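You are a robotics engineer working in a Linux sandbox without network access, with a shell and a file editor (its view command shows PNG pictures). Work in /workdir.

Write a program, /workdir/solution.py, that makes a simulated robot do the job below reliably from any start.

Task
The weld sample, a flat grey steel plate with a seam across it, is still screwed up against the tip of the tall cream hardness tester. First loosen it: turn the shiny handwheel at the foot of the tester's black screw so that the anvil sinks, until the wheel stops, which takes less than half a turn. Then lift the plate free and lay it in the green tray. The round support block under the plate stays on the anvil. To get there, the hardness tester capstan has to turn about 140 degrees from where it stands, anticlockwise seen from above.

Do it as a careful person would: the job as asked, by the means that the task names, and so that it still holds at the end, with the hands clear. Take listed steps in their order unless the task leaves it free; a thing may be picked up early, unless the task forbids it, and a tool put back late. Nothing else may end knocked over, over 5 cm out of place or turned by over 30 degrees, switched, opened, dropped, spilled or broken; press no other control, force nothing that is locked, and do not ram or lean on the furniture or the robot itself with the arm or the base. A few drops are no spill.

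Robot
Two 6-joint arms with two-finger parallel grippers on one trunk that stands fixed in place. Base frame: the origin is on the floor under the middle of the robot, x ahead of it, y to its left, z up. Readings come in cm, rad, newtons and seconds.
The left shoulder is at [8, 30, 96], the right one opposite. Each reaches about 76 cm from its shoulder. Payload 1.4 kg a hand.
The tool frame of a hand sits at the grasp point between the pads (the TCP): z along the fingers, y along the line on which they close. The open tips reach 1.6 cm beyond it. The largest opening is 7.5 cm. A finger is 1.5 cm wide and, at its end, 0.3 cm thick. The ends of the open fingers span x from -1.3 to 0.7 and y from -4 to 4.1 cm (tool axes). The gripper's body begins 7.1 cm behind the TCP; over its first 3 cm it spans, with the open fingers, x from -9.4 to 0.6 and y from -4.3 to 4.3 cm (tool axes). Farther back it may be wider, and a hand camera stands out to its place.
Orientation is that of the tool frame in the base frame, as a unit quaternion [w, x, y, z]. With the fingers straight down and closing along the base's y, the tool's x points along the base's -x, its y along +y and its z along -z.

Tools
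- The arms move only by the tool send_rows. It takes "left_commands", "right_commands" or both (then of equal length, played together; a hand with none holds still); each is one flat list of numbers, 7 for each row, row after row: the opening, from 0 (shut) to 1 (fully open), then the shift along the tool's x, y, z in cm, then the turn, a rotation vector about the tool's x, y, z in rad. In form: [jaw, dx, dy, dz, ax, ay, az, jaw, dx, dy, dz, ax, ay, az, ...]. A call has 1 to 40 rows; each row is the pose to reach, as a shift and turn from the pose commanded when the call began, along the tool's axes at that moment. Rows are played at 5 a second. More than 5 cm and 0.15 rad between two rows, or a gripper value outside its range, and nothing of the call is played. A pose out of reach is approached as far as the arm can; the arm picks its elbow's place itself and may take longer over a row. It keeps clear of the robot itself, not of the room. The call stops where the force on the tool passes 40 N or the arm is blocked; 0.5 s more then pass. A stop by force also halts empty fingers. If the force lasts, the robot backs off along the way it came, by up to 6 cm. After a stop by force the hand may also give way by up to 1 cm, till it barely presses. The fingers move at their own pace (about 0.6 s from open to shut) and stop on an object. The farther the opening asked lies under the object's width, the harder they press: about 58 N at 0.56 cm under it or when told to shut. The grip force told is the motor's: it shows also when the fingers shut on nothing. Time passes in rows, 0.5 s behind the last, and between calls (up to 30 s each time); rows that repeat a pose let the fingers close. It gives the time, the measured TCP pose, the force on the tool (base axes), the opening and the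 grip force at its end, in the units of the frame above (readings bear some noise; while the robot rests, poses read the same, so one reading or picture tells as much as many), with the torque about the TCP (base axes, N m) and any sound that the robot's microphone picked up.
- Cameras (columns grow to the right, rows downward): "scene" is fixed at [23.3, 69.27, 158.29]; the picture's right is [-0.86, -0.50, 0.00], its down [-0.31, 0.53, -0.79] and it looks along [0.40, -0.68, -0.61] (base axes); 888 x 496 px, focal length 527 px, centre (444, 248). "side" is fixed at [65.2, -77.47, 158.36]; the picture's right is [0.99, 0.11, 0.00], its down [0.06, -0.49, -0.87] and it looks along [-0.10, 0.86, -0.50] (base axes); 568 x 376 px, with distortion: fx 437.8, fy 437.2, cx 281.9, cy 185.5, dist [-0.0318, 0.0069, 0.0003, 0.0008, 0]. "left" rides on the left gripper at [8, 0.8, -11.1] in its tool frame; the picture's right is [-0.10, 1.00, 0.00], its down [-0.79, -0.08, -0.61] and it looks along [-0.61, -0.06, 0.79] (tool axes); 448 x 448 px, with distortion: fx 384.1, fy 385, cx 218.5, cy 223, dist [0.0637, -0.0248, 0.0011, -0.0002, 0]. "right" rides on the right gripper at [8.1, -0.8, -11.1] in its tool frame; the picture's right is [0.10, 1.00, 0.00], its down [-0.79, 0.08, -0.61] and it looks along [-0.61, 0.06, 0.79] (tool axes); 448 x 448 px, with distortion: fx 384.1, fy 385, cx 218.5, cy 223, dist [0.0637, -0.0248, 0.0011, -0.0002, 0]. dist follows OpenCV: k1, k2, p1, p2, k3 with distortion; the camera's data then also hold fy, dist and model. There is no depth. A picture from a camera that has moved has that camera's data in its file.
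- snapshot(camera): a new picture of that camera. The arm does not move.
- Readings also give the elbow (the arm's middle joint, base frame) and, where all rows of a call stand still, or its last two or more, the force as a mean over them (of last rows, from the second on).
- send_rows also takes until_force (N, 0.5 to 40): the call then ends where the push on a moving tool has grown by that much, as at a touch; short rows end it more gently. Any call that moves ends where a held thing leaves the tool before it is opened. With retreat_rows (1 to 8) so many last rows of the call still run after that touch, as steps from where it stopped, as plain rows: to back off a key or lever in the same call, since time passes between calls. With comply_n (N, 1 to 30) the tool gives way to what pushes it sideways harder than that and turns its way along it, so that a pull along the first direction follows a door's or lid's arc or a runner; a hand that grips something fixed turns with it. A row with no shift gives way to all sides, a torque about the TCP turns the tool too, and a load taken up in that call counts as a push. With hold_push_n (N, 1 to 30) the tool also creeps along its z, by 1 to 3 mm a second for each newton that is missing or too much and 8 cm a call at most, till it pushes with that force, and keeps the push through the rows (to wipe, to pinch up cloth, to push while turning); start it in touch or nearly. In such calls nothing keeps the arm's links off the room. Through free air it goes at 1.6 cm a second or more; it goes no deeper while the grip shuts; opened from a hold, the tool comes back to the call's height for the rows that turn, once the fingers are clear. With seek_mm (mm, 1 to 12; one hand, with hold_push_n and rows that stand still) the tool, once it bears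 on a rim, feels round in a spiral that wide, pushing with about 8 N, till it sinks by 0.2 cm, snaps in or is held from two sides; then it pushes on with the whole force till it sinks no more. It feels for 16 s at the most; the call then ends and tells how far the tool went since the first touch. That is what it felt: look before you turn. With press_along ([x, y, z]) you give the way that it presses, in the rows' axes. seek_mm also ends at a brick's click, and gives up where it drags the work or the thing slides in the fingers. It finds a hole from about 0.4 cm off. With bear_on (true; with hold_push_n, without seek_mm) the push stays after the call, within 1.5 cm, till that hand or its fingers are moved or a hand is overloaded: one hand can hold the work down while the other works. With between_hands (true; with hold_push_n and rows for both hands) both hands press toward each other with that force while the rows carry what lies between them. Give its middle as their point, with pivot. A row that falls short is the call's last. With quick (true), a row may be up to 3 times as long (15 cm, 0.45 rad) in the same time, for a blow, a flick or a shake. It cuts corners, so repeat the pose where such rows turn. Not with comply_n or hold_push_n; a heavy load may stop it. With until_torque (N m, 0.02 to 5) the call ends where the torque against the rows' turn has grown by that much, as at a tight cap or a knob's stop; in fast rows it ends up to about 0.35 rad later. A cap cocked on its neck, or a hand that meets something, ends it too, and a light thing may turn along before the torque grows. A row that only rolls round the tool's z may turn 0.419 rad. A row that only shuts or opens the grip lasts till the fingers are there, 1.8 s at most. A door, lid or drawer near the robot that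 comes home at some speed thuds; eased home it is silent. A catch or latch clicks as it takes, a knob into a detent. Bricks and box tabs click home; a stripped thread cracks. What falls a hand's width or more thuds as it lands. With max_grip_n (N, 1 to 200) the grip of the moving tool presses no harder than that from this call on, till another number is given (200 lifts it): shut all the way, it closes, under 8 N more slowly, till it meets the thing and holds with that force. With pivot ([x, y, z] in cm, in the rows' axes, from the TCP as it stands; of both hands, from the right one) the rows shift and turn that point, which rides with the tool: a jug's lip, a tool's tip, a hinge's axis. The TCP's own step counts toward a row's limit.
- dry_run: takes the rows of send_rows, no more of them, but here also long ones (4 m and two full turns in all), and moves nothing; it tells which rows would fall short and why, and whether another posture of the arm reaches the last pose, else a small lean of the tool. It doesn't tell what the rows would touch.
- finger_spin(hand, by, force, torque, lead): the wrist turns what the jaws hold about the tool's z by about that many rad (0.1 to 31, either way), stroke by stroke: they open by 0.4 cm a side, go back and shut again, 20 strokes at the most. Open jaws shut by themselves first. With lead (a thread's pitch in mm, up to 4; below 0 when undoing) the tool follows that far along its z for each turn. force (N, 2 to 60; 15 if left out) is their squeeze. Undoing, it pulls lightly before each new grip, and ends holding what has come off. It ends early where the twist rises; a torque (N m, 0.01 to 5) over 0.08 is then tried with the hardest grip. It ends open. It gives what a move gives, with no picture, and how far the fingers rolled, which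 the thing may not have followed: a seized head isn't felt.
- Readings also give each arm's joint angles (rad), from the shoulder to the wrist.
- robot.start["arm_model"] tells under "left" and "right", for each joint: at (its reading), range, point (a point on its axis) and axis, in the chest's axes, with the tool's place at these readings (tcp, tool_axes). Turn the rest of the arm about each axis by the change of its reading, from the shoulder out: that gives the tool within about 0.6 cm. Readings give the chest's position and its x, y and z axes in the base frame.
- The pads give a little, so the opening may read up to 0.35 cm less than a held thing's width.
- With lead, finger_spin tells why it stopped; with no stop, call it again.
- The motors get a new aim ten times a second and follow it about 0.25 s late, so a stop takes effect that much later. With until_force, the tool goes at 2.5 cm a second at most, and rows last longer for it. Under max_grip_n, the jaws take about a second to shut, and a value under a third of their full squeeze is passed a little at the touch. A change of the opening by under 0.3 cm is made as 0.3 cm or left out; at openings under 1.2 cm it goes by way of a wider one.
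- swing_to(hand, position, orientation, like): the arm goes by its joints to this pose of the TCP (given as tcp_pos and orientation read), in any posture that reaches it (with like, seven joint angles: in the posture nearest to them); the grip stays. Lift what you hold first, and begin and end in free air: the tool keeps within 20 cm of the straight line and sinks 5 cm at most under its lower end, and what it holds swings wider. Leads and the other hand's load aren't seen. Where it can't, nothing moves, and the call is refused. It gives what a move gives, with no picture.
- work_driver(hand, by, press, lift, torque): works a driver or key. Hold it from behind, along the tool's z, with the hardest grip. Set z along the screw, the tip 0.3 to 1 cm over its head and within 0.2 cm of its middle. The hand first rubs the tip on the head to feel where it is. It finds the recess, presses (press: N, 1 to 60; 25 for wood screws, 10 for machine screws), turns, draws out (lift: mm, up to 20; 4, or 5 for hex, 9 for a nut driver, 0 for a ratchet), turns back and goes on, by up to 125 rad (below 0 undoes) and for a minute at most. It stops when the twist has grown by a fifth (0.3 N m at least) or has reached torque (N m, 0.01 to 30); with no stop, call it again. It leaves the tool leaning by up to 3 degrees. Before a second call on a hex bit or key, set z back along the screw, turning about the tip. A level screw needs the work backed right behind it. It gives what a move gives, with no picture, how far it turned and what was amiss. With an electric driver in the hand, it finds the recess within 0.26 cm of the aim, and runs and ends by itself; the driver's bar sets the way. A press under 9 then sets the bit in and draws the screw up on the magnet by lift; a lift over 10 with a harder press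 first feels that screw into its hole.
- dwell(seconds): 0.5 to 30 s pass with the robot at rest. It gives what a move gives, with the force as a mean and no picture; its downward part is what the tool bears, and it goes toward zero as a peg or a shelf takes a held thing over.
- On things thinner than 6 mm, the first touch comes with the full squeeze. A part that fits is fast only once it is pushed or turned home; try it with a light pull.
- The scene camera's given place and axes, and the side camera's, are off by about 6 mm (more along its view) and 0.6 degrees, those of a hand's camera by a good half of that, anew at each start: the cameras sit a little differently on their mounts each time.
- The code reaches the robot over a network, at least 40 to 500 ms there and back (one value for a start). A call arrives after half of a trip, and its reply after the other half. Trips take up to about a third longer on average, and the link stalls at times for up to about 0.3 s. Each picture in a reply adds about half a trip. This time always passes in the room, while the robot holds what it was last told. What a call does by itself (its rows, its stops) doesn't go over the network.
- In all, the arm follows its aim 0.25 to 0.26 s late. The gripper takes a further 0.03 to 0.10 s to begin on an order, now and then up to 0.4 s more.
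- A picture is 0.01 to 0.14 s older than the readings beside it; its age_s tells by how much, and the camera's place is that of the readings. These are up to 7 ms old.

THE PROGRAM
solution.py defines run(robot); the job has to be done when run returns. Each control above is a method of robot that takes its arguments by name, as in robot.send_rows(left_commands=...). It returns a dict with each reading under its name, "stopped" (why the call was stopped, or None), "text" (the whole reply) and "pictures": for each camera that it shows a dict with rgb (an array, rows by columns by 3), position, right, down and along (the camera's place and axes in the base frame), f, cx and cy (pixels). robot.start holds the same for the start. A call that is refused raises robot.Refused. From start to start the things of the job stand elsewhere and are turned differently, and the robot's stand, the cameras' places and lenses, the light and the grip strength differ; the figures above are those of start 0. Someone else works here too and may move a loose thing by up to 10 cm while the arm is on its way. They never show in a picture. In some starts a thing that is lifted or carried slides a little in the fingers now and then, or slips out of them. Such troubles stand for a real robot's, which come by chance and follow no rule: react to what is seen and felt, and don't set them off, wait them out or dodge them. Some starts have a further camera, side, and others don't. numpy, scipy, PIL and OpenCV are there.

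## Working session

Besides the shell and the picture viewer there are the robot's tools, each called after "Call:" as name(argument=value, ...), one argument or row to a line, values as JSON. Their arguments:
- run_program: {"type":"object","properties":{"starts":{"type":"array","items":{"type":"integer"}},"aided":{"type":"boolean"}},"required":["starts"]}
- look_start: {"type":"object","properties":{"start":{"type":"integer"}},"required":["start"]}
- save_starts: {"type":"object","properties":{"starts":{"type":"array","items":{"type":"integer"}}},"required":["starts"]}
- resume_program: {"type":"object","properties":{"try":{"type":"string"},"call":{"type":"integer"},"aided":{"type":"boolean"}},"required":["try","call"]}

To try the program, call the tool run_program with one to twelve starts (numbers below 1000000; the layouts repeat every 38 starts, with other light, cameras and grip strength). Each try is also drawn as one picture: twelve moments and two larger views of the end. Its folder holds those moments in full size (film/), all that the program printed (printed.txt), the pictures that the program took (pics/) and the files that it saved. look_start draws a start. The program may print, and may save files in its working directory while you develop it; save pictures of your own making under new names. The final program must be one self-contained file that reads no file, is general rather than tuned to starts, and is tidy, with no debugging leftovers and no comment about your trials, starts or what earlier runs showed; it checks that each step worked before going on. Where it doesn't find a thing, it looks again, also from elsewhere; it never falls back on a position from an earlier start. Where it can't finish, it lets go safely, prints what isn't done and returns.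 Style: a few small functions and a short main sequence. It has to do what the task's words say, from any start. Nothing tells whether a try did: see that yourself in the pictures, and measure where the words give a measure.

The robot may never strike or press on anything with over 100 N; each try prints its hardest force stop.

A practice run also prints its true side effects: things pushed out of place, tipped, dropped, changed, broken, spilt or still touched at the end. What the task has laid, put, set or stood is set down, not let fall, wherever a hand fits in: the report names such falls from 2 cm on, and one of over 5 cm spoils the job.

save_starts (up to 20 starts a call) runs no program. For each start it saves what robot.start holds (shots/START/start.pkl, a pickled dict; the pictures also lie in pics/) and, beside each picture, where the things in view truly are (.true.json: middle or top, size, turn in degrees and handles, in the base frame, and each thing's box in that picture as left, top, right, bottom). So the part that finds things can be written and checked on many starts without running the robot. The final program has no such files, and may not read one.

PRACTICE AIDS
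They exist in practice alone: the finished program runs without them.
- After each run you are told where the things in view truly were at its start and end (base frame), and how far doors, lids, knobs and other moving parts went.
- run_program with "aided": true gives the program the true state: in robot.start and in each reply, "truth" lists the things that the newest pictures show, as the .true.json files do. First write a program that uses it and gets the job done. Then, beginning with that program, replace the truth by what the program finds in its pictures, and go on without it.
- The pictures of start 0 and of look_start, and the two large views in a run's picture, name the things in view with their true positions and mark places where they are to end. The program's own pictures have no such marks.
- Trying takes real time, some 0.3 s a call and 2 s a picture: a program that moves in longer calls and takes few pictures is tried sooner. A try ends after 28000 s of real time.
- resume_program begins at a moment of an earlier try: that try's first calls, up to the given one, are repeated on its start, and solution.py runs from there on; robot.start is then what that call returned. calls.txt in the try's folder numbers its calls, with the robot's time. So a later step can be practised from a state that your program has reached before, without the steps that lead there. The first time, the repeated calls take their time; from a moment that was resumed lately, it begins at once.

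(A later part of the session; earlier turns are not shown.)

```bash
cd /workdir && cat e_steps.py; cat dbg.py; cat build.sh brief.sh show.sh
```

```text
# ---------------------------------------------------------------- the handwheel

def align(arm, shape, T, enough=0.42):
    """Measure the arm's error on a thing that lies at T. Returns the picture, or None if the thing does not show."""
    view = arm.view()
    seen, share = fit(view, shape, [T])
    if share > enough:
        arm.correct(seen, T)
        view.T = arm.T @ arm.mount
        return view


def read_wheel(left, tester, sink, angles):
    """Which of the angles the wheel's peg stands at. It takes views from two sides, as the screw may hide it from one."""
    contrasts = []
    for yaw in -5, -33, 12, -20:
        left.go(left.first_easy([tester @ flat(0, 0, 0, yaw) @ tool((-24, 0, 113 - k), 0, 37 - 2.4 * k) for k in range(7)]))
        view = align(left, tester_shape(sink), tester)
        if view:
            contrasts.append(peg_contrast(view, tester, angles))
            if len(contrasts) > 1 and sum(contrasts).max() > 0.7:
                return angles[sum(contrasts).argmax()]
    raise Unfinished('the handwheel and its peg were not found')


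def sweep_peg(left, tester, angle):
    """Wipe the peg across the front of the screw with the pad of the open left finger.

    The hand is rolled so that its camera clears the tester's foot.
    """
    def pad_at(side):
        return tester @ flat(0, 0, 0, -25) @ tool((-5.1, side, 103.2), 0, 0, -35) @ shift(-0.6, -FULL_OPENING / 2)

    first = pad_at(peg_at(angle + 25)[1] + 2.6)
    left.go(shift(z=2) @ first @ shift(z=-9))
    align(left, tester_shape(0, angle), tester)
    left.settle(first, step=1.5, tolerance=0.5)
    left.go(pad_at(-7.5), step=0.5)
    left.leave(shift(y=1.5) @ left.T, shift(y=1.5, z=2) @ left.T @ shift(z=-8))


def push_peg(left, tester, angle, stop):
    """Push the peg on round with the notch between the fingertips, till the wheel's stop is felt."""
    straight = heading(-at(inv(tester), left.shoulder))

    def behind(angle, distance):
        return tester @ tool(peg_at(angle, 103.6), straight + 0.2 * (angle - stop), 2, -35) @ shift(0.3, 0, -2.4 - distance)

    left.go(shift(z=4) @ behind(angle, 9))
    align(left, tester_shape(SINK, angle), tester)
    left.grip(1.5)
    left.settle(behind(angle, 3.5), tolerance=0.4)
    align(left, tester_shape(SINK, angle), tester)
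    left.settle(behind(angle, 2), tolerance=0.3)
    if left.go(*[behind(a, -1) for a in np.linspace(angle, stop - 15, 10)], step=0.7):
        left.follow([behind(stop, -depth) for depth in np.arange(0, 2.5, 0.4)], until_force=20)
    left.leave(left.T @ shift(z=-6), shift(-4, 0, 3) @ left.T @ shift(z=-6))
    left.grip(FULL_OPENING)


def loosen(left, tester):
    """Turn the wheel down to its stop, and look after each stroke how far it has got."""
    start = angle = read_wheel(left, tester, 0, np.arange(100, 170))
    stop, pushes = start + TURN, 0
    for _ in range(7):
        if angle > 182:
            push_peg(left, tester, min(angle, stop - 15), stop)
            pushes += 1
        else:
            sweep_peg(left, tester, angle)
        angle = read_wheel(left, tester, SINK, np.arange(start - 5, stop + 7))
        if pushes and stop - angle <= 2 + 2 * pushes:
            return
    raise Unfinished(f'the handwheel turned only {angle - start} degrees and is not at its stop')


# ---------------------------------------------------------------- the plate

Way = namedtuple('Way', 'cost arm pitch plate')


def from_above(pitch):
    """The hand in the frame of the plate that it takes from above."""
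    return tool((0, 0, 0.9), 0, pitch) @ shift(0.3, 0, -1.5)


def strain(arm, T):
    """Cost of a pose: the degrees by which the hand has to lean, and much more where that does not help."""
    easy = arm.eased(T)
    return np.degrees(norm(gap(T, easy)[3:])) + 200 * max(0, -arm.margin(easy))


def plan_laying(arm, hand, goal):
    """Cost and turn of the easiest way to lay the plate down at the goal."""
    return min((strain(arm, goal @ flat(0, 0, 2, half + skew) @ hand) + 0.8 * abs(skew), half + skew)
               for half, skew in product((0, 180), (0, -7, 7, -14, 14)))


def picking_cost(arm, pitch, plate):
    """Cost of reaching the plate's middle, or else its near end."""
    return min(cost + 100 * max(0, 0.15 - arm.margin(plate @ shift(-back, 0, 2) @ from_above(pitch))) for cost, back in ((0, 0), (30, 3)))


def plan(arms, places, goal):
    """The easiest way to the goal from any of these places of the plate, each with its own cost."""
    ways = [Way(np.inf, None, None, None)]
    for arm, pitch in product(arms, (60, 55, 50, 45)):
        laying = plan_laying(arm, from_above(pitch), goal)[0] + 0.3 * (60 - pitch)
        if laying < 60:
            ways += [Way(cost + picking_cost(arm, pitch, plate) + laying, arm, pitch, plate) for cost, plate in places]
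    return min(ways, key=lambda way: way.cost)


def level_at(left, place):
    """The left hand with the plate at a place on the bench, its fingers as level as the laden wrist allows."""
    return left.first_easy([place @ tool((-0.8, 0, 0.4), 0, pitch) for pitch in range(-4, 30, 3)], PLATE_WEIGHT)


def resting_place(arms, tester, edge, tray):
    """A free place on the bench, on the way to the tray and so near the edge that the camera under level fingers hangs beside it."""
    sides, places = at(inv(tester) @ tray, TRAY.parts[0].corners)[:, 1], []
    for y, yaw in product(range(-34, 9, 2), (0, 15)):
        place, room = tester @ flat(5.2 - edge, y, BENCH, yaw), y - sides.max()
        if room > 10:
            hand = level_at(arms[0], place)
            if arms[0].margin(hand, PLATE_WEIGHT) > 0:
                places.append((-25 * hand[2, 2] + 0.4 * max(0, 18 - room) - 0.05 * y + 0.1 * yaw, place))
    way = plan(arms, places, tray)
    if way.cost > 100:
        raise Unfinished('no hand can bring the plate to the tray')
    return way.plate


def ease(A, B, rows):
    return [moved(A, gap(A, B) * (1 - np.cos(np.pi * k / rows)) / 2) for k in range(1, rows + 1)]


def grip_on_anvil(left, tester):
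    """Take the plate by its long sides, as near its middle as the arm reaches. Returns how far the middle lies ahead."""
    def level(x):
        return tester @ tool((x, 0, 118.9), 0, -12)

    for _ in range(3):
        for x in -15, -10.5:
            left.settle(level(x), tolerance=0.5)
            align(left, tester_shape(SINK), tester)
        left.settle(level(-10.5), tolerance=0.15)
        left.settle(left.first_easy([level(x) for x in np.arange(-3, -5.1, -0.5)]), step=1)
        left.grip(0)
        if left.holds_plate():
            return -2.2 - at(inv(tester), left.T[:3, 3])[0]
        left.grip(FULL_OPENING)
    raise Unfinished('the plate could not be gripped')


def take_out(left, tester, place):
    """Draw the plate out and set it down on the bench, in one move, as the wrist cannot bear it at rest.

    Returns where it lies, or None if it slipped out on the way.
    """
    reach = grip_on_anvil(left, tester)
    way = [left.T] * 2 + ease(left.T, shift(-15, 0, 0.3) @ left.T, 11)
    for back in 0, 1.5, 3:
        down = level_at(left, shift(-back) @ place)
        way += ease(way[-1], shift(z=12) @ down, 13) + ease(shift(z=12) @ down, down, 10) + [down] * 4
        left.follow(way, [3.5, 7] + [8.5] * (len(way) - 6) + [6, 3, 0, 0])
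        if not left.holds_plate() or left.T[2, 3] < BENCH + 4.5:
            break
        way = [left.T] * 2
    plate = flat(*left.T[:2, 3], BENCH, heading(left.T[:, 1]) - 90) @ shift(reach) if left.holds_plate() else None
    left.grip(FULL_OPENING)
    rise = max(0, BENCH + 15 - left.T[2, 3])
    left.leave(shift(-2, 0, rise / 3) @ left.T, shift(-7, 0, rise) @ left.T)
    left.park()
    return plate


def pick(arm, pitch, plate):
    """Grip the plate on the bench, looking on the way whether it still lies there. Returns the hand in its frame, or None."""
    grasps = [plate @ from_above(p) for p in range(pitch, 44, -5)] + [plate @ shift(-back) @ from_above(45) for back in (1, 2)]
    grasp = grasps[0]
    arm.go(arm.eased(shift(z=4) @ grasp @ shift(z=-14)))
    for back in 9, 3, 3, 3:
        arm.settle(arm.eased(grasp @ shift(z=-back)), tolerance=0.5)
        if not align(arm, PLATE, plate, 0.62):
            return None
        grasp = arm.first_easy(grasps, enough=-0.05)
        if norm(gap(arm.T, grasp @ shift(z=-3))[:3]) < 1:
            break
    arm.settle(grasp @ shift(z=-3), tolerance=0.15)
    arm.go(grasp, shift(z=-1.6) @ grasp, step=0.6)
    arm.grip(0)
    if arm.holds_plate():
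        return shift(np.clip(at(inv(plate), arm.T[:3, 3])[0] - at(inv(plate), grasp[:3, 3])[0], -1.5, 1.5)) @ inv(plate) @ grasp


def sight_tray(robot, arm, hand, tray):
    """Look past the held plate at the tray, which may have been moved. Returns its pose and whether the hand is set on it."""
    view = arm.view()
    shown = cv2.erode(green(view), np.ones((7, 7), np.uint8))
    view.blank(at(arm.T @ inv(hand), Box((-6.5, -3.2, -1), (6, 3.2, 2)).corners), 10)
    view.free |= shown
    seen, overlap = match_tray(view, tray)
    if overlap < 0.7:
        seen = find('tray', spot_tray, 0.35, fixed_views(robot))[0]
        return seen, norm(gap(seen, tray)[:3]) < 1.5
    if norm(gap(seen, tray)[:3]) > 3:
        return seen, False
    arm.correct(refine(view, TRAY, seen, pose(seen[:3, 3], tray[:3, :3]), [2, 2, 1, 0.05, 0.05, 0.05])[0], tray)
    return tray, True


def carry(arm, T):
    """The way of the laden hand up to the height that clears the tray's rim and over to T."""
    rise = BENCH + 12 - arm.T[2, 3]
    way = [arm.T] + (ease(arm.T, arm.eased(shift(z=rise) @ arm.T), 9) if rise > 2 else [])
    return way + ease(way[-1], arm.eased(T), int(norm(gap(way[-1], T)[:3]) / 1.8) + 3)


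def lower(arm, down):
    """Bring the plate over its place and down till it rests, in one move. Tells whether it came all the way down."""
    way = carry(arm, shift(z=8.5) @ down)
    way += way[-1:] + line(way[-1], shift(z=-0.7) @ arm.eased(down), 0.7)
    arm.follow(way + way[-1:] * 3, [PLATE_WEIGHT] * len(way) + [5, 2, 0])
    return arm.holds_plate() and arm.T[2, 3] < down[2, 3] + 2.5


def bring_to_tray(robot, arm, hand, tray):
    """Lift the gripped plate and lower it into the tray. Returns the tray's pose if the plate rests there."""
    for _ in range(5):
        cost, turn = plan_laying(arm, hand, tray)
        if cost < 60 and arm.holds_plate():
            way = carry(arm, tray @ flat(0, 0, 0, turn) @ tool((-8.5, 0, 12.2), 0, 45))
            arm.follow(way, [5] + [PLATE_WEIGHT] * (len(way) - 1))
        if cost < 60 and arm.holds_plate():
            tray, sighted = sight_tray(robot, arm, hand, tray)
            if sighted and lower(arm, tray @ flat(0, 0, 0.4, plan_laying(arm, hand, tray)[1]) @ hand):
                return tray


def let_go(arm):
    """The fingers fill the tray's width: they slide up the resting plate with the lightest grip before they open."""
    if arm.holds_plate():
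        arm.grip(0, max_grip_n=1)
        clear = shift(z=1) @ arm.T
        for pull in range(1, 9):
            if arm.T[2, 3] < clear[2, 3] - 0.15:
                arm.follow([clear], pull)
    arm.grip(6.35, max_grip_n=200)
    arm.go(arm.eased(shift(z=max(0, BENCH + 12 - arm.T[2, 3])) @ arm.T), step=1)
    arm.grip(FULL_OPENING)


def lies_in_tray(arm, tray):
    facing = flat(*tray[:3, 3], heading(tray[:3, 3] - arm.shoulder))
    arm.go(arm.first_easy([facing @ tool((-back, 0, 15), 0, 68) for back in range(9, 20, 2)]))
    view = arm.view()
    tray, overlap = match_tray(view, tray)
    middle = view.silhouette(at(tray, Box((-3, -0.5, 1.9), (3, 0.5, 2)).corners)) & view.free
    return overlap > 0.5 and 2 * np.count_nonzero(middle & green(view)) < np.count_nonzero(middle)


def lay_in_tray(robot, way, tray):
    """Move the plate from the bench into the tray, or else put it back. Tells whether it is seen to lie in the tray."""
    _, arm, pitch, plate = way
    hand, laid = pick(arm, pitch, plate), None
    try:
        laid = None if hand is None else bring_to_tray(robot, arm, hand, tray)
    finally:
        if laid is None and arm.holds_plate():
            lower(arm, plate @ hand)
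        let_go(arm)
    return hand is not None and lies_in_tray(arm, tray if laid is None else laid)


def hand_on(way, place):
    """Move the plate to a place on the bench from which the other hand can take it."""
    _, arm, pitch, plate = way
    hand = pick(arm, pitch, plate)
    if hand is not None:
        lower(arm, place @ flat(0, 0, 0, plan_laying(arm, hand, place)[1]) @ hand)
    let_go(arm)


def move_plate(robot, arms, tester, edge):
    """Take the plate out and lay it in the tray. Whenever it is lost or has been moved, look for it anew."""
    def find_tray():
        return find('tray', spot_tray, 0.45, fixed_views(robot), hand_views(arms[::-1]))[0]

    plate = take_out(arms[0], tester, resting_place(arms, tester, edge, find_tray()))
    for _ in range(7):
        if plate is None:
            plate = find('plate', spot_plate, 0.6, hand_views(arms[::-1]), fixed_views(robot))[0]
        tray, either_end = find_tray(), [(0, plate), (0, plate @ flat(0, 0, 0, 180))]
        way = plan(arms, either_end, tray)
        if way.cost > 30:
            place = resting_place(arms, tester, edge, tray)
            detour = plan(arms, either_end, place)
            if detour.cost + 25 < way.cost and norm(gap(plate, place)[:3]) > 4:
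                way, tray = detour, None
        if way.cost > 200:
            raise Unfinished('the plate lies out of reach')
        if tray is None:
            hand_on(way, place)
        elif lay_in_tray(robot, way, tray):
            return
        way.arm.park()
        plate = None
    raise Unfinished('the plate is not in the tray')


def run(robot):
    left, right = arms = Arm(robot, 'left'), Arm(robot, 'right')
    try:
        tester, view = find('tester', spot_tester, 0.4, fixed_views(robot), hand_views(arms, 35))
        _, yaw, edge = bench_edge(view, tester)
        tester = flat(*tester[:2, 3], 0, yaw)
        right.park()
        left.park()
        loosen(left, tester)
        move_plate(robot, arms, tester, edge)
    except (Unfinished, robot.Refused) as trouble:
        print('Not done:', trouble)
    for arm in arms:
        arm.park()


import pickle
np.set_printoptions(precision=1,suppress=True,linewidth=200)
LOG=[]
def ypr(R):
    e=Rotation.from_matrix(R[:3,:3]).as_euler('ZYZ',degrees=True);e[1]-=90;return e.round()
def draw(view,shape,T,k=1):
    im=view.rgb[...,::-1].copy();im[view.free==0]=im[view.free==0]//2+[40,0,0]
    im=cv2.resize(im,None,fx=k,fy=k,interpolation=cv2.INTER_CUBIC)
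    P,uv,n=shape.outline(view,T)
    for q in uv[view.sees(uv)]: cv2.circle(im,tuple(np.round(q*k+(k-1)/2).astype(int)),1,(0,0,255),-1)
    return im
def truth(r,name):
    for t in r.get('truth',[]):
        if t['name']==name: return t
def tell(r):
    o=[]
    for t in r.get('truth',[]):
        if t['name']=='weld sample': o+=['plate',t['centre'],t['yaw'],t['tilt']]
        if t['name']=='hardness tester capstan': o+=['peg',round(270-t['now'],1)]
        if t['name']=='tested tray': o+=['tray',t['centre'][:2],t['yaw']]
    print('    truth',*o)
class Spy:
    def __init__(s,robot): s.robot=robot;s.start=robot.start;s.Refused=robot.Refused;s.last=robot.start;s.n=0
    def send_rows(s,**k): s.n+=1;s.last=s.robot.send_rows(**k);s.rows=max(len(v) for n,v in k.items() if n.endswith('commands'))//7;return s.last
    def snapshot(s,**k): s.n+=1;s.shot=s.robot.snapshot(**k);return s.shot
def snap(robot,cam='scene'):
    r=robot.snapshot(camera=cam);tell(r);return r
_follow,_grip,_view,_fit,_correct=Arm.follow,Arm.grip,Arm.view,fit,Arm.correct
def d_follow(s,poses,*a,**k):
    ok=_follow(s,poses,*a,**k);r=s.robot.last;st=r['stopped'];g=gap(s.read,s.aim)
    snd=[l[:60] for l in r['text'].split('\n') if not l.startswith(('left','right','chest','clock','truth','stop'))]
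    if s.holds_plate():
        dq=s.inverse(s.aim,s.joints)[0]-s.inverse(s.read,s.joints)[0];u=s.sag(s.joints,1);snd+=['load %.1f'%(dq@u/(u@u))]
    if len(poses)==1 and not st and not snd: return ok
    print(f"#{s.robot.n} {s.side[0]}{s.robot.rows}",s.T[:3,3],ypr(s.T),'e',gap(poses[-1],s.T)[:3],'lag %.1f'%norm(g[:3]),'F',np.array(r[s.side+'_ft_force']).round(),'w',s.width,'sl %.2f'%(s.joints[2]-.24),(st or '').replace('stopped in row','STOP').replace(' hand)',')')[:72],*snd)
    return ok
def d_grip(s,w,**k):
    if s.opening==0: snap(s.robot)
    _grip(s,w,**k);r=s.robot.last;print(f"#{s.robot.n} grip",w,s.width,r[s.side+'_gripper_force'],(r['stopped'] or '')[:80])
def d_view(s):
    v=_view(s);v.reply=s.robot.shot;v.n=s.robot.n;return v
def d_fit(view,shape,guesses,*a,**k):
    T,f=_fit(view,shape,guesses,*a,**k);m=shift(*shape.middle);g=gap(guesses[0]@m,T@m);n=getattr(view,'n',0)
    print(f'#{n} fit %.2f'%f,g[:3],np.degrees(g[3:]))
    cv2.imwrite(f'fit{n:03d}.png',draw(view,shape,T))
    if hasattr(view,'reply'):
        LOG.append(dict(n=n,reply=view.reply,cam=view.T,free=np.packbits(view.free),guesses=guesses,T=T,share=f,parts=len(shape.parts)));pickle.dump(LOG,open('log.pkl','wb'))
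    return T,f
Arm.follow,Arm.grip,Arm.view,fit=d_follow,d_grip,d_view,d_fit

_peg,_find,_plan,_edge,_run=peg_contrast,find,plan,bench_edge,run
def peg_contrast(view,T,A):
    c=_peg(view,T,A);print('  view',A[c.argmax()],'%.2f'%c.max());return c
_rw=read_wheel
def read_wheel(left,*a):
    r=_rw(left,*a);t=truth(left.robot.shot,'hardness tester capstan');print('PEG',r,'true',t and round(270-t['now'],1));return r
ROBOT=[]
def find(name,spot,enough,*views):
    def sp(v):
        T,sh=spot(v)
        if name=='plate' or sh<=enough:
            print('  spot',name,getattr(v,'n',''),'%.2f'%sh,T is not None and T[:2,3],T is not None and round(heading(T[:,0])))
            if T is not None and name=='plate': cv2.imwrite(f'spot{getattr(v,"n",ROBOT[0].n):03d}.png',draw(v,PLATE,T))
        if name=='plate' and hasattr(v,'reply'):
            LOG.append(dict(n=v.n,reply=v.reply,cam=v.T,free=np.packbits(v.free),guesses=[],T=T,share=sh,parts=0));pickle.dump(LOG,open('log.pkl','wb'))
        return T,sh
    T,v=_find(name,sp,enough,*views);print('FOUND',name,T[:2,3],round(heading(T[:,0])),end='');tell(getattr(v,'reply',ROBOT[0].shot));return T,v
def plan(*a):
    r=_plan(*a)
    if r.arm: print('PLAN %.0f'%r.cost,r.arm.side,r.pitch,r.plate[:2,3],round(heading(r.plate[:,0])))
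    return r
def bench_edge(*a):
    r=_edge(*a);print('edge',np.array(r));return r
_match=match_tray
def match_tray(view,tray):
    T,o=_match(view,tray);print('#%d match %.2f'%(view.n,o),(inv(tray)@T)[:2,3],round(heading((inv(tray)@T)[:,0]),1),end='');tell(view.reply)
    im=draw(view,TRAY,T);im[green(view)>0,1]+=25;cv2.imwrite(f'fit{view.n:03d}.png',im)
    LOG.append(dict(n=view.n,reply=view.reply,cam=view.T,free=np.packbits(view.free),guesses=[tray],T=T,share=o,parts=2));pickle.dump(LOG,open('log.pkl','wb'))
    return T,o
_sight=sight_tray
def sight_tray(robot,arm,held,tray):
    A=arm.T;r=_sight(robot,arm,held,tray);g=gap(A,arm.T);print('sight',r[1],g[:3],np.degrees(g[3:]))
    v=View(robot.shot['pictures'][arm.side]) if arm.side in robot.shot['pictures'] else None
    if v: v.T=arm.T@arm.mount;cv2.imwrite(f'sight{robot.n:03d}.png',draw(v,TRAY,r[0]))
    return r
def run(robot):
    robot=Spy(robot);ROBOT.append(robot)
    try: _run(robot)
    finally: snap(robot)
    print(' '*3000)
#!/bin/bash
cat a_geom.py b_vision.py c_arm.py $(ls d_find.py e_steps.py 2>/dev/null) "$@" > solution.py
#!/bin/bash
# brief.sh run : only the decisive lines after the wheel phase
./show.sh $1 ${2:-130} | sed -n '/^FOUND tray/,$p' | grep -vE '^#[0-9]+ [lr][0-9]+ .*sl [0-9.-]+ $|grip (7.5|6.35)|^FOUND tray|grip 0 [0-9.]+ [0-9]\.[0-9] |^#[0-9]+ [lr][12] .*load|^ truth *$' | sed -e 's/ F \[[^]]*\]//' -e 's/; the comm.*//' -e 's/the held thing left the tool/LOST/' -e 's/ tray \[.*//' -e 's/ truth peg [0-9.]*$//'
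#!/bin/bash
sed -e 's/stopped in row/STOP/' -e 's/([a-z]* hand): //' -e 's/(the readings.*//' -e 's/plate \[7[27].0, [0-9]*.0, 11[89].[0-9]\] -\?180.0 0//' -e 's/peg 270.0 pl/pl/' -e 's/  */ /g' -e 's/\[ /[/g' -e 's/\. / /g' -e 's/\.\]/]/g' runs/$1/printed.txt | cut -c1-${2:-150}
```

```bash
cd /workdir && ./build.sh dbg.py && python -c "import solution"
```

```text
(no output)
```

Call:
run_program(
  starts=[5,9,12,13,14,15],
  aided=true,
)

```text
start 5: the program ran to its end; ended at 155 s after 83 calls; force stops 1, the hardest at 40 N; side effects: none; picture: runs/021_start5/film.png
truly, at the start (base frame, cm): hardness tester capstan middle [79.1, 20.1, 100.2], turned to 140.4 degrees (shut 0.0, open 1260.0); weld sample middle [77.0, 20.0, 119.2], turned -180.0 degrees; tested tray inside top [56.1, -13.7, 86.4], turned 90.0 degrees; spring plunger middle [61.2, -28.9, 87.8], turned -90.0 degrees; blue plunger pin middle [61.2, -28.9, 90.4], slid to -0.0 (shut 0.0, open 1.8); spring plunger middle [61.2, -35.9, 87.8], turned -90.0 degrees; red plunger pin middle [61.2, -35.9, 90.4], slid to -0.0 (shut 0.0, open 1.8); tested tray middle [56.1, -13.7, 89.0], turned 90.0 degrees; spring plunger middle [61.2, -42.9, 87.8], turned -90.0 degrees; yellow plunger pin middle [61.2, -42.9, 90.4], slid to -0.0 (shut 0.0, open 1.8); hardness test block middle [69.7, -9.9, 87.5], turned -90.0 degrees; rubber test block middle [61.2, -64.5, 87.2], turned -90.0 degrees; hardness test block middle [78.2, -9.9, 87.5], turned -90.0 degrees
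truly, at the end (base frame, cm): hardness tester capstan middle [79.2, 19.9, 100.2], turned to -0.0 degrees (shut 0.0, open 1260.0); weld sample middle [56.4, -14.2, 87.2], turned -94.0 degrees; tested tray inside top [56.1, -13.7, 86.4], turned 90.0 degrees; red plunger pin middle [61.2, -35.9, 90.4], slid to -0.0 (shut 0.0, open 1.8); blue plunger pin middle [61.2, -28.9, 90.4], slid to -0.0 (shut 0.0, open 1.8); yellow plunger pin middle [61.2, -42.9, 90.4], slid to -0.0 (shut 0.0, open 1.8); spring plunger middle [61.2, -35.9, 87.8], turned -90.0 degrees; spring plunger middle [61.2, -28.9, 87.8], turned -90.0 degrees; spring plunger middle [61.2, -42.9, 87.8], turned -90.0 degrees; tested tray middle [56.1, -13.7, 89.0], turned 90.0 degrees; rubber test block middle [61.2, -57.0, 87.2], turned -90.0 degrees; rubber test block middle [61.2, -64.5, 87.2], turned -90.0 degrees
truly, parts that move: hardness tester capstan turns from 0 (shut) to 1260 (open) degrees: 140.4 at the start, -0 to 140.4 on the way, -0 at the end; blue plunger pin slides from 0 (shut) to 18 (open) mm: -0 at the start, -0 to -0 on the way, -0 at the end; red plunger pin slides from 0 (shut) to 18 (open) mm: -0 at the start, -0 to -0 on the way, -0 at the end; yellow plunger pin slides from 0 (shut) to 18 (open) mm: -0 at the start, -0 to -0 on the way, -0 at the end; hardness tester anvil slides from 0 (shut) to 35 (open) mm: 3.9 at the start, -0 to 3.9 on the way, -0 at the end; hardness tester indenter slides from 0 (shut) to 6 (open) mm: -0 at the start, -0 to -0 on the way, -0 at the end; hardness tester power button slides from 0 (shut) to 3 (open) mm: -0 at the start, -0 to -0 on the way, -0 at the end; hardness tester start button slides from 0 (shut) to 3 (open) mm: -0 at the start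, -0 to -0 on the way, -0 at the end

start 9: the program ran to its end; ended at 147 s after 83 calls; force stops 0; side effects: none; picture: runs/021_start9/film.png
truly, at the start (base frame, cm): hardness tester capstan middle [79.1, 20.1, 100.2], turned to 140.4 degrees (shut 0.0, open 1260.0); weld sample middle [77.0, 20.0, 119.2], turned -180.0 degrees; tested tray inside top [61.9, -26.9, 86.4], turned 179.0 degrees; tested tray middle [61.9, -26.9, 89.0], turned 179.0 degrees; spring plunger middle [61.2, -36.7, 87.8], turned -90.0 degrees; blue plunger pin middle [61.2, -36.7, 90.4], slid to -0.0 (shut 0.0, open 1.8); spring plunger middle [61.2, -43.7, 87.8], turned -90.0 degrees; red plunger pin middle [61.2, -43.7, 90.4], slid to -0.0 (shut 0.0, open 1.8); spring plunger middle [61.2, -50.7, 87.8], turned -90.0 degrees; yellow plunger pin middle [61.2, -50.7, 90.4], slid to -0.0 (shut 0.0, open 1.8); hardness test block middle [69.7, -17.7, 87.5], turned -90.0 degrees; rubber test block middle [61.2, -57.0, 87.2], turned -90.0 degrees; rubber test block middle [61.2, -64.5, 87.2], turned -90.0 degrees; hardness test block middle [78.2, -17.7, 87.5], turned -90.0 degrees
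truly, at the end (base frame, cm): hardness tester capstan middle [79.2, 19.9, 100.2], turned to -0.0 degrees (shut 0.0, open 1260.0); weld sample middle [62.2, -26.3, 87.2], turned 177.0 degrees; tested tray inside top [61.9, -26.9, 86.4], turned 179.0 degrees; blue plunger pin middle [61.2, -36.7, 90.4], slid to -0.0 (shut 0.0, open 1.8); red plunger pin middle [61.2, -43.7, 90.4], slid to -0.0 (shut 0.0, open 1.8); spring plunger middle [61.2, -36.7, 87.8], turned -90.0 degrees; spring plunger middle [61.2, -43.7, 87.8], turned -90.0 degrees; tested tray middle [61.9, -26.9, 89.0], turned 179.0 degrees; yellow plunger pin middle [61.2, -50.7, 90.4], slid to -0.0 (shut 0.0, open 1.8); spring plunger middle [61.2, -50.7, 87.8], turned -90.0 degrees; rubber test block middle [61.2, -57.0, 87.2], turned -90.0 degrees; rubber test block middle [61.2, -64.5, 87.2], turned -90.0 degrees; hardness test block middle [69.7, -17.7, 87.5], turned -90.0 degrees
truly, parts that move: hardness tester capstan turns from 0 (shut) to 1260 (open) degrees: 140.4 at the start, -0 to 140.4 on the way, -0 at the end; blue plunger pin slides from 0 (shut) to 18 (open) mm: -0 at the start, -0 to -0 on the way, -0 at the end; red plunger pin slides from 0 (shut) to 18 (open) mm: -0 at the start, -0 to -0 on the way, -0 at the end; yellow plunger pin slides from 0 (shut) to 18 (open) mm: -0 at the start, -0 to -0 on the way, -0 at the end; hardness tester anvil slides from 0 (shut) to 35 (open) mm: 3.9 at the start, -0 to 3.9 on the way, -0 at the end; hardness tester indenter slides from 0 (shut) to 6 (open) mm: -0 at the start, -0 to -0 on the way, -0 at the end; hardness tester power button slides from 0 (shut) to 3 (open) mm: -0 at the start, -0 to -0 on the way, -0 at the end; hardness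 tester start button slides from 0 (shut) to 3 (open) mm: -0 at the start, -0 to -0 on the way, -0 at the end

start 12: the program ran to its end; ended at 267 s after 137 calls; force stops 1, the hardest at 40 N; side effects: none; picture: runs/021_start12/film.png
truly, at the start (base frame, cm): hardness tester capstan middle [79.1, 20.1, 100.2], turned to 140.4 degrees (shut 0.0, open 1260.0); weld sample middle [77.0, 20.0, 119.2], turned -180.0 degrees; tested tray inside top [61.9, -14.8, 86.4], turned 179.0 degrees; spring plunger middle [61.2, -31.6, 87.8], turned -90.0 degrees; red plunger pin middle [61.2, -31.6, 90.4], slid to -0.0 (shut 0.0, open 1.8); spring plunger middle [61.2, -24.6, 87.8], turned -90.0 degrees; blue plunger pin middle [61.2, -24.6, 90.4], slid to -0.0 (shut 0.0, open 1.8); spring plunger middle [61.2, -38.6, 87.8], turned -90.0 degrees; yellow plunger pin middle [61.2, -38.6, 90.4], slid to -0.0 (shut 0.0, open 1.8); tested tray middle [61.9, -14.8, 89.0], turned 179.0 degrees; rubber test block middle [61.2, -57.0, 87.2], turned -90.0 degrees; hardness test block middle [69.7, -5.6, 87.5], turned -90.0 degrees; rubber test block middle [61.2, -64.5, 87.2], turned -90.0 degrees
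truly, at the end (base frame, cm): hardness tester capstan middle [79.2, 19.9, 100.2], turned to 0.1 degrees (shut 0.0, open 1260.0); weld sample middle [63.5, -15.0, 87.2], turned 178.0 degrees; tested tray inside top [61.9, -15.0, 86.4], turned 180.0 degrees; yellow plunger pin middle [61.2, -38.6, 90.4], slid to -0.0 (shut 0.0, open 1.8); red plunger pin middle [61.2, -31.6, 90.4], slid to -0.0 (shut 0.0, open 1.8); spring plunger middle [61.2, -38.6, 87.8], turned -90.0 degrees; spring plunger middle [61.2, -31.6, 87.8], turned -90.0 degrees; blue plunger pin middle [61.2, -24.6, 90.4], slid to -0.0 (shut 0.0, open 1.8); spring plunger middle [61.2, -24.6, 87.8], turned -90.0 degrees; tested tray middle [61.9, -15.0, 89.0], turned 180.0 degrees; rubber test block middle [61.2, -57.0, 87.2], turned -90.0 degrees; rubber test block middle [61.2, -64.5, 87.2], turned -90.0 degrees
truly, parts that move: hardness tester capstan turns from 0 (shut) to 1260 (open) degrees: 140.4 at the start, -0 to 140.4 on the way, 0.1 at the end; red plunger pin slides from 0 (shut) to 18 (open) mm: -0 at the start, -0 to -0 on the way, -0 at the end; blue plunger pin slides from 0 (shut) to 18 (open) mm: -0 at the start, -0 to -0 on the way, -0 at the end; yellow plunger pin slides from 0 (shut) to 18 (open) mm: -0 at the start, -0 to -0 on the way, -0 at the end; hardness tester anvil slides from 0 (shut) to 35 (open) mm: 3.9 at the start, -0 to 3.9 on the way, 0 at the end; hardness tester power button slides from 0 (shut) to 3 (open) mm: -0 at the start, -0 to -0 on the way, -0 at the end; hardness tester start button slides from 0 (shut) to 3 (open) mm: -0 at the start, -0 to -0 on the way, -0 at the end; hardness tester indenter slides from 0 (shut) to 6 (open) mm: -0 at the start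, -0 to -0 on the way, -0 at the end

start 13: the program ran to its end; ended at 203 s after 121 calls; force stops 0; side effects: none; picture: runs/021_start13/film.png
truly, at the start (base frame, cm): hardness tester capstan middle [79.1, 25.1, 100.2], turned to 140.4 degrees (shut 0.0, open 1260.0); weld sample middle [77.0, 25.0, 119.2], turned -180.0 degrees; tested tray inside top [61.9, -20.6, 86.4], turned 179.0 degrees; spring plunger middle [61.2, -30.4, 87.8], turned -90.0 degrees; blue plunger pin middle [61.2, -30.4, 90.4], slid to -0.0 (shut 0.0, open 1.8); spring plunger middle [61.2, -37.4, 87.8], turned -90.0 degrees; red plunger pin middle [61.2, -37.4, 90.4], slid to -0.0 (shut 0.0, open 1.8); tested tray middle [61.9, -20.6, 89.0], turned 179.0 degrees; spring plunger middle [61.2, -44.4, 87.8], turned -90.0 degrees; yellow plunger pin middle [61.2, -44.4, 90.4], slid to -0.0 (shut 0.0, open 1.8); rubber test block middle [61.2, -52.0, 87.2], turned -90.0 degrees; hardness test block middle [69.7, -11.4, 87.5], turned -90.0 degrees; hardness test block middle [78.2, -11.4, 87.5], turned -90.0 degrees; hardness tester anvil middle [79.2, 25.0, 108.3], slid to 0.39 (shut 0.0, open 3.5)
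truly, at the end (base frame, cm): hardness tester capstan middle [79.2, 24.9, 100.2], turned to -0.0 degrees (shut 0.0, open 1260.0); weld sample middle [61.2, -21.1, 87.2], turned 179.0 degrees; tested tray inside top [61.8, -20.8, 86.4], turned 180.0 degrees; red plunger pin middle [61.2, -37.4, 90.4], slid to -0.0 (shut 0.0, open 1.8); blue plunger pin middle [61.2, -30.4, 90.4], slid to -0.0 (shut 0.0, open 1.8); yellow plunger pin middle [61.2, -44.4, 90.4], slid to -0.0 (shut 0.0, open 1.8); spring plunger middle [61.2, -37.4, 87.8], turned -90.0 degrees; spring plunger middle [61.2, -30.4, 87.8], turned -90.0 degrees; spring plunger middle [61.2, -44.4, 87.8], turned -90.0 degrees; rubber test block middle [61.2, -52.0, 87.2], turned -90.0 degrees; tested tray middle [61.8, -20.8, 89.0], turned 180.0 degrees; rubber test block middle [61.2, -59.5, 87.2], turned -90.0 degrees
truly, parts that move: hardness tester capstan turns from 0 (shut) to 1260 (open) degrees: 140.4 at the start, -0 to 140.4 on the way, -0 at the end; blue plunger pin slides from 0 (shut) to 18 (open) mm: -0 at the start, -0 to -0 on the way, -0 at the end; red plunger pin slides from 0 (shut) to 18 (open) mm: -0 at the start, -0 to -0 on the way, -0 at the end; yellow plunger pin slides from 0 (shut) to 18 (open) mm: -0 at the start, -0 to -0 on the way, -0 at the end; hardness tester anvil slides from 0 (shut) to 35 (open) mm: 3.9 at the start, 0 to 3.9 on the way, -0 at the end; hardness tester indenter slides from 0 (shut) to 6 (open) mm: -0 at the start, -0 to -0 on the way, -0 at the end; hardness tester power button slides from 0 (shut) to 3 (open) mm: -0 at the start, -0 to -0 on the way, -0 at the end; hardness tester start button slides from 0 (shut) to 3 (open) mm: -0 at the start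, -0 to -0 on the way, -0 at the end

start 14: the program ran to its end; ended at 438 s after 192 calls; force stops 1, the hardest at 40 N; side effects: none; picture: runs/021_start14/film.png
truly, at the start (base frame, cm): hardness tester capstan middle [79.1, 20.1, 100.2], turned to 140.4 degrees (shut 0.0, open 1260.0); weld sample middle [77.0, 20.0, 119.2], turned -180.0 degrees; tested tray inside top [61.9, -20.2, 86.4], turned 179.0 degrees; spring plunger middle [61.2, -30.0, 87.8], turned -90.0 degrees; blue plunger pin middle [61.2, -30.0, 90.4], slid to -0.0 (shut 0.0, open 1.8); spring plunger middle [61.2, -37.0, 87.8], turned -90.0 degrees; red plunger pin middle [61.2, -37.0, 90.4], slid to -0.0 (shut 0.0, open 1.8); tested tray middle [61.9, -20.2, 89.0], turned 179.0 degrees; spring plunger middle [61.2, -44.0, 87.8], turned -90.0 degrees; yellow plunger pin middle [61.2, -44.0, 90.4], slid to -0.0 (shut 0.0, open 1.8); hardness test block middle [69.7, -11.0, 87.5], turned -90.0 degrees; hardness test block middle [78.2, -11.0, 87.5], turned -90.0 degrees
truly, at the end (base frame, cm): hardness tester capstan middle [79.2, 19.9, 100.2], turned to -0.0 degrees (shut 0.0, open 1260.0); weld sample middle [58.5, 1.4, 86.8], turned 174.0 degrees; tested tray inside top [61.9, -20.2, 86.4], turned 179.0 degrees; red plunger pin middle [61.2, -37.0, 90.4], slid to -0.0 (shut 0.0, open 1.8); blue plunger pin middle [61.2, -30.0, 90.4], slid to -0.0 (shut 0.0, open 1.8); yellow plunger pin middle [61.2, -44.0, 90.4], slid to -0.0 (shut 0.0, open 1.8); spring plunger middle [61.2, -37.0, 87.8], turned -90.0 degrees; spring plunger middle [61.2, -30.0, 87.8], turned -90.0 degrees; spring plunger middle [61.2, -44.0, 87.8], turned -90.0 degrees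; tested tray middle [61.9, -20.2, 89.0], turned 179.0 degrees; rubber test block middle [61.2, -57.0, 87.2], turned -90.0 degrees; rubber test block middle [61.2, -64.5, 87.2], turned -90.0 degrees
truly, parts that move: hardness tester capstan turns from 0 (shut) to 1260 (open) degrees: 140.4 at the start, -0 to 140.4 on the way, -0 at the end; blue plunger pin slides from 0 (shut) to 18 (open) mm: -0 at the start, -0 to -0 on the way, -0 at the end; red plunger pin slides from 0 (shut) to 18 (open) mm: -0 at the start, -0 to -0 on the way, -0 at the end; yellow plunger pin slides from 0 (shut) to 18 (open) mm: -0 at the start, -0 to -0 on the way, -0 at the end; hardness tester anvil slides from 0 (shut) to 35 (open) mm: 3.9 at the start, -0 to 3.9 on the way, -0 at the end; hardness tester indenter slides from 0 (shut) to 6 (open) mm: -0 at the start, -0 to -0 on the way, -0 at the end; hardness tester power button slides from 0 (shut) to 3 (open) mm: -0 at the start, -0 to -0 on the way, -0 at the end; hardness tester start button slides from 0 (shut) to 3 (open) mm: -0 at the start, -0 to -0 on the way, -0 at the end

start 15: the program ran to its end; ended at 163 s after 83 calls; force stops 0; side effects: none; picture: runs/021_start15/film.png
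truly, at the start (base frame, cm): hardness tester capstan middle [79.1, 20.1, 100.2], turned to 140.4 degrees (shut 0.0, open 1260.0); weld sample middle [77.0, 20.0, 119.2], turned -180.0 degrees; tested tray inside top [61.9, -20.1, 86.4], turned 179.0 degrees; spring plunger middle [61.2, -29.9, 87.8], turned -90.0 degrees; blue plunger pin middle [61.2, -29.9, 90.4], slid to -0.0 (shut 0.0, open 1.8); spring plunger middle [61.2, -36.9, 87.8], turned -90.0 degrees; red plunger pin middle [61.2, -36.9, 90.4], slid to -0.0 (shut 0.0, open 1.8); tested tray middle [61.9, -20.1, 89.0], turned 179.0 degrees; spring plunger middle [61.2, -43.9, 87.8], turned -90.0 degrees; yellow plunger pin middle [61.2, -43.9, 90.4], slid to -0.0 (shut 0.0, open 1.8); rubber test block middle [61.2, -57.0, 87.2], turned -90.0 degrees; hardness test block middle [69.7, -10.9, 87.5], turned -90.0 degrees; rubber test block middle [61.2, -64.5, 87.2], turned -90.0 degrees; hardness test block middle [78.2, -10.9, 87.5], turned -90.0 degrees
truly, at the end (base frame, cm): hardness tester capstan middle [79.2, 19.9, 100.2], turned to -0.0 degrees (shut 0.0, open 1260.0); weld sample middle [63.7, -20.4, 87.2], turned -179.0 degrees; tested tray inside top [61.9, -20.2, 86.4], turned 179.0 degrees; red plunger pin middle [61.2, -36.9, 90.4], slid to -0.0 (shut 0.0, open 1.8); blue plunger pin middle [61.2, -29.9, 90.4], slid to -0.0 (shut 0.0, open 1.8); yellow plunger pin middle [61.2, -43.9, 90.4], slid to -0.0 (shut 0.0, open 1.8); spring plunger middle [61.2, -36.9, 87.8], turned -90.0 degrees; spring plunger middle [61.2, -29.9, 87.8], turned -90.0 degrees; spring plunger middle [61.2, -43.9, 87.8], turned -90.0 degrees; tested tray middle [61.9, -20.2, 89.0], turned 179.0 degrees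; rubber test block middle [61.2, -57.0, 87.2], turned -90.0 degrees; rubber test block middle [61.2, -64.5, 87.2], turned -90.0 degrees
truly, parts that move: hardness tester capstan turns from 0 (shut) to 1260 (open) degrees: 140.4 at the start, -0 to 140.4 on the way, -0 at the end; blue plunger pin slides from 0 (shut) to 18 (open) mm: -0 at the start, -0 to -0 on the way, -0 at the end; red plunger pin slides from 0 (shut) to 18 (open) mm: -0 at the start, -0 to -0 on the way, -0 at the end; yellow plunger pin slides from 0 (shut) to 18 (open) mm: -0 at the start, -0 to -0 on the way, -0 at the end; hardness tester anvil slides from 0 (shut) to 35 (open) mm: 3.9 at the start, -0 to 3.9 on the way, -0 at the end; hardness tester power button slides from 0 (shut) to 3 (open) mm: -0 at the start, -0 to -0 on the way, -0 at the end; hardness tester indenter slides from 0 (shut) to 6 (open) mm: -0 at the start, -0 to -0 on the way, -0 at the end; hardness tester start button slides from 0 (shut) to 3 (open) mm: -0 at the start, -0 to -0 on the way, -0 at the end
```

```bash
cd /workdir; ./brief.sh 021_start14 140
```

```text
PLAN 4 right 45 [58.5 3.4] 1
#33 fit 0.59 [-1.9 0.8 1.1] [0.7 -1.5 2.5]
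#35 fit 0.65 [-0.2 0.2 -0.1] [0.5 1.9 0.9]
#42 grip 0 5.86 54.2 
 truth plate [60.2, 3.4, 86.8] 179.0 1
PLAN 31 right 45 [60.7 3.1] 1
PLAN 4 right 50 [58.5 -0.6] 1
PLAN 4 left 45 [60.7 3.1] 1
#52 fit 0.86 [0.8 1 -1 ] [1.4 2.7 -2 ]
#55 fit 0.77 [-0.1 -0.7 0 ] [-0.3 -0.2 -0.3]
#61 grip 0 5.97 53.5 
#62 l34 [57.5 -0.5 87.7] [2 44 1] e [-0 0.2 0.7] lag 1.7 w 5.97 sl 0.68 load -0.4
 truth plate [57.9, -0.4, 86.9] 180.0 1
 truth plate [57.7, -0.2, 86.8] 179.0 0
#81 fit 0.34 [0.2 -0.6 -1.3] [0 2.8 -10.8]
#81 fit 0.49 [-3.9 -1 1.6] [-0 1.7 9 ]
#81 fit 0.16 [0.4 1.1 -0.4] [-0.2 0.2 11.8]
 spot plate 81 0.48 [59.7 2.6] -1
#79 fit 0.56 [-1.1 -2.7 2.8] [1.9 1.9 -16.4]
#79 fit 0.52 [-1.5 1.7 -2.7] [1.1 0.6 -10.6]
#79 fit 0.51 [0.7 -0.6 -1 ] [3.5 0.8 7.8]
 spot plate 79 0.33 [61.5 2.2] 4
#77 fit 0.54 [1.2 -0.9 1.1] [0.4 0.4 -1.6]
#77 fit 0.40 [0.6 0.9 0.4] [0.5 0.3 13.1]
#77 fit 0.63 [0.7 -1.4 -1.9] [-2.7 0.6 -6.1]
 spot plate 77 0.27 [70.7 -28.4] -2
#88 fit 0.83 [1.3 -0.1 -1.4] [1.6 2 -1.3]
#88 fit 0.51 [-0 2.4 0.9] [-0.4 0.5 -0.9]
#88 fit 0.45 [0.7 -3.5 -1.7] [-3.8 2.2 15.9]
 spot plate 88 0.80 [58.3 0.9] -1
FOUND plate [58.3 0.9] -1 truth plate [57.7, -0.2, 86.8] 179.0 0
PLAN 4 right 45 [58.3 0.9] -1
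#94 fit 0.85 [-0.8 1.1 1.5] [5.7 -3.1 -0.9]
#96 fit 0.93 [0.2 -0.3 -0.1] [0 -0.1 -0.1]
#102 grip 0 5.97 54.3 
#103 r26 [59.1 2.5 102.2] [4 37 7] e [4.5 23 4 ] lag 0.0 w 0.0 sl 0.61 STOP 12 (right): LOST
 truth plate [58.5, 1.4, 86.8] 174.0 0
#109 match 0.96 [0.4 -0.3] 3.6 truth plate [58.5, 1.4, 86.8] 174.0 0
#116 fit 0.39 [-1.2 -0.3 2.9] [-0.6 -1.2 -1.7]
#116 fit 0.65 [-1.7 0 2 ] [2.2 -1.3 2.2]
#116 fit 0.22 [0.4 -0.2 -0.4] [-0.1 0.7 1 ]
 spot plate 116 0.64 [59.1 4.2] -8
FOUND plate [59.1 4.2] -8 truth plate [58.5, 1.4, 86.8] 174.0 0
PLAN 45 right 45 [59.1 4.2] -8
PLAN 4 right 50 [58.5 -0.6] 1
PLAN 3 left 50 [59.1 4.2] -8
#122 fit 0.57 [1.8 -2.5 -1.8] [-0.7 1.3 -1.6]
#132 fit 0.41 [0.3 0.2 2.5] [-1.5 -0.2 -1.3]
#132 fit 0.65 [-1.7 -0.4 2 ] [1.9 -1.4 2.2]
#132 fit 0.30 [0.5 -0.3 0.1] [1.2 -0.2 0.5]
 spot plate 132 0.63 [59.2 4.2] -8
FOUND plate [59.2 4.2] -8 truth plate [58.5, 1.4, 86.8] 174.0 0
PLAN 46 right 45 [59.2 4.2] -8
PLAN 4 right 50 [58.5 -0.6] 1
PLAN 3 left 50 [59.2 4.2] -8
#137 fit 0.53 [1.8 -2.2 -1.8] [-0.7 1.3 -1.1]
#147 fit 0.34 [1.8 0.5 2.1] [0.5 1.5 13.9]
#147 fit 0.74 [-1.5 0.1 2 ] [3.3 -1.4 2.2]
#147 fit 0.25 [0.3 -0.2 -0.2] [0.7 0.2 1 ]
 spot plate 147 0.73 [59.3 4.2] -8
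FOUND plate [59.3 4.2] -8 truth plate [58.5, 1.4, 86.8] 174.0 0
PLAN 47 right 45 [59.3 4.2] -8
PLAN 4 right 50 [58.5 -0.6] 1
PLAN 3 left 50 [59.3 4.2] -8
#153 fit 0.52 [1.6 -2.5 -1.9] [-1.1 1.3 -2.1]
#163 fit 0.29 [-1.2 0.1 2 ] [-0.8 -1.3 -1.2]
#163 fit 0.71 [-1.5 -0.4 1.9] [3.1 -1.5 2.2]
#163 fit 0.19 [-0.3 -1.7 0.6] [0.4 -0.5 -1.2]
 spot plate 163 0.68 [59.3 4.2] -8
FOUND plate [59.3 4.2] -8 truth plate [58.5, 1.4, 86.8] 174.0 0
PLAN 48 right 45 [59.3 4.2] -8
PLAN 4 right 50 [58.5 -0.6] 1
PLAN 3 left 50 [59.3 4.2] -8
#169 fit 0.51 [1.5 -2.4 -1.8] [-1.3 1.4 -2.4]
#179 fit 0.40 [0.4 -0.6 2.2] [-0.8 -0.6 9.5]
#179 fit 0.75 [-1.6 -0.5 2 ] [3.7 -1.4 2.2]
#179 fit 0.33 [-1 0.3 -0.6] [1.1 -1.3 1 ]
 spot plate 179 0.73 [59.3 4.2] -8
FOUND plate [59.3 4.2] -8 truth plate [58.5, 1.4, 86.8] 174.0 0
PLAN 46 right 45 [59.3 4.2] -8
PLAN 4 right 50 [58.5 -0.6] 1
PLAN 3 left 50 [59.3 4.2] -8
#185 fit 0.53 [1.6 -2.4 -1.8] [-1 1.3 -2 ]
Not done: the plate is not in the tray
 truth plate [58.5, 1.4, 86.8] 174.0 0
 
```

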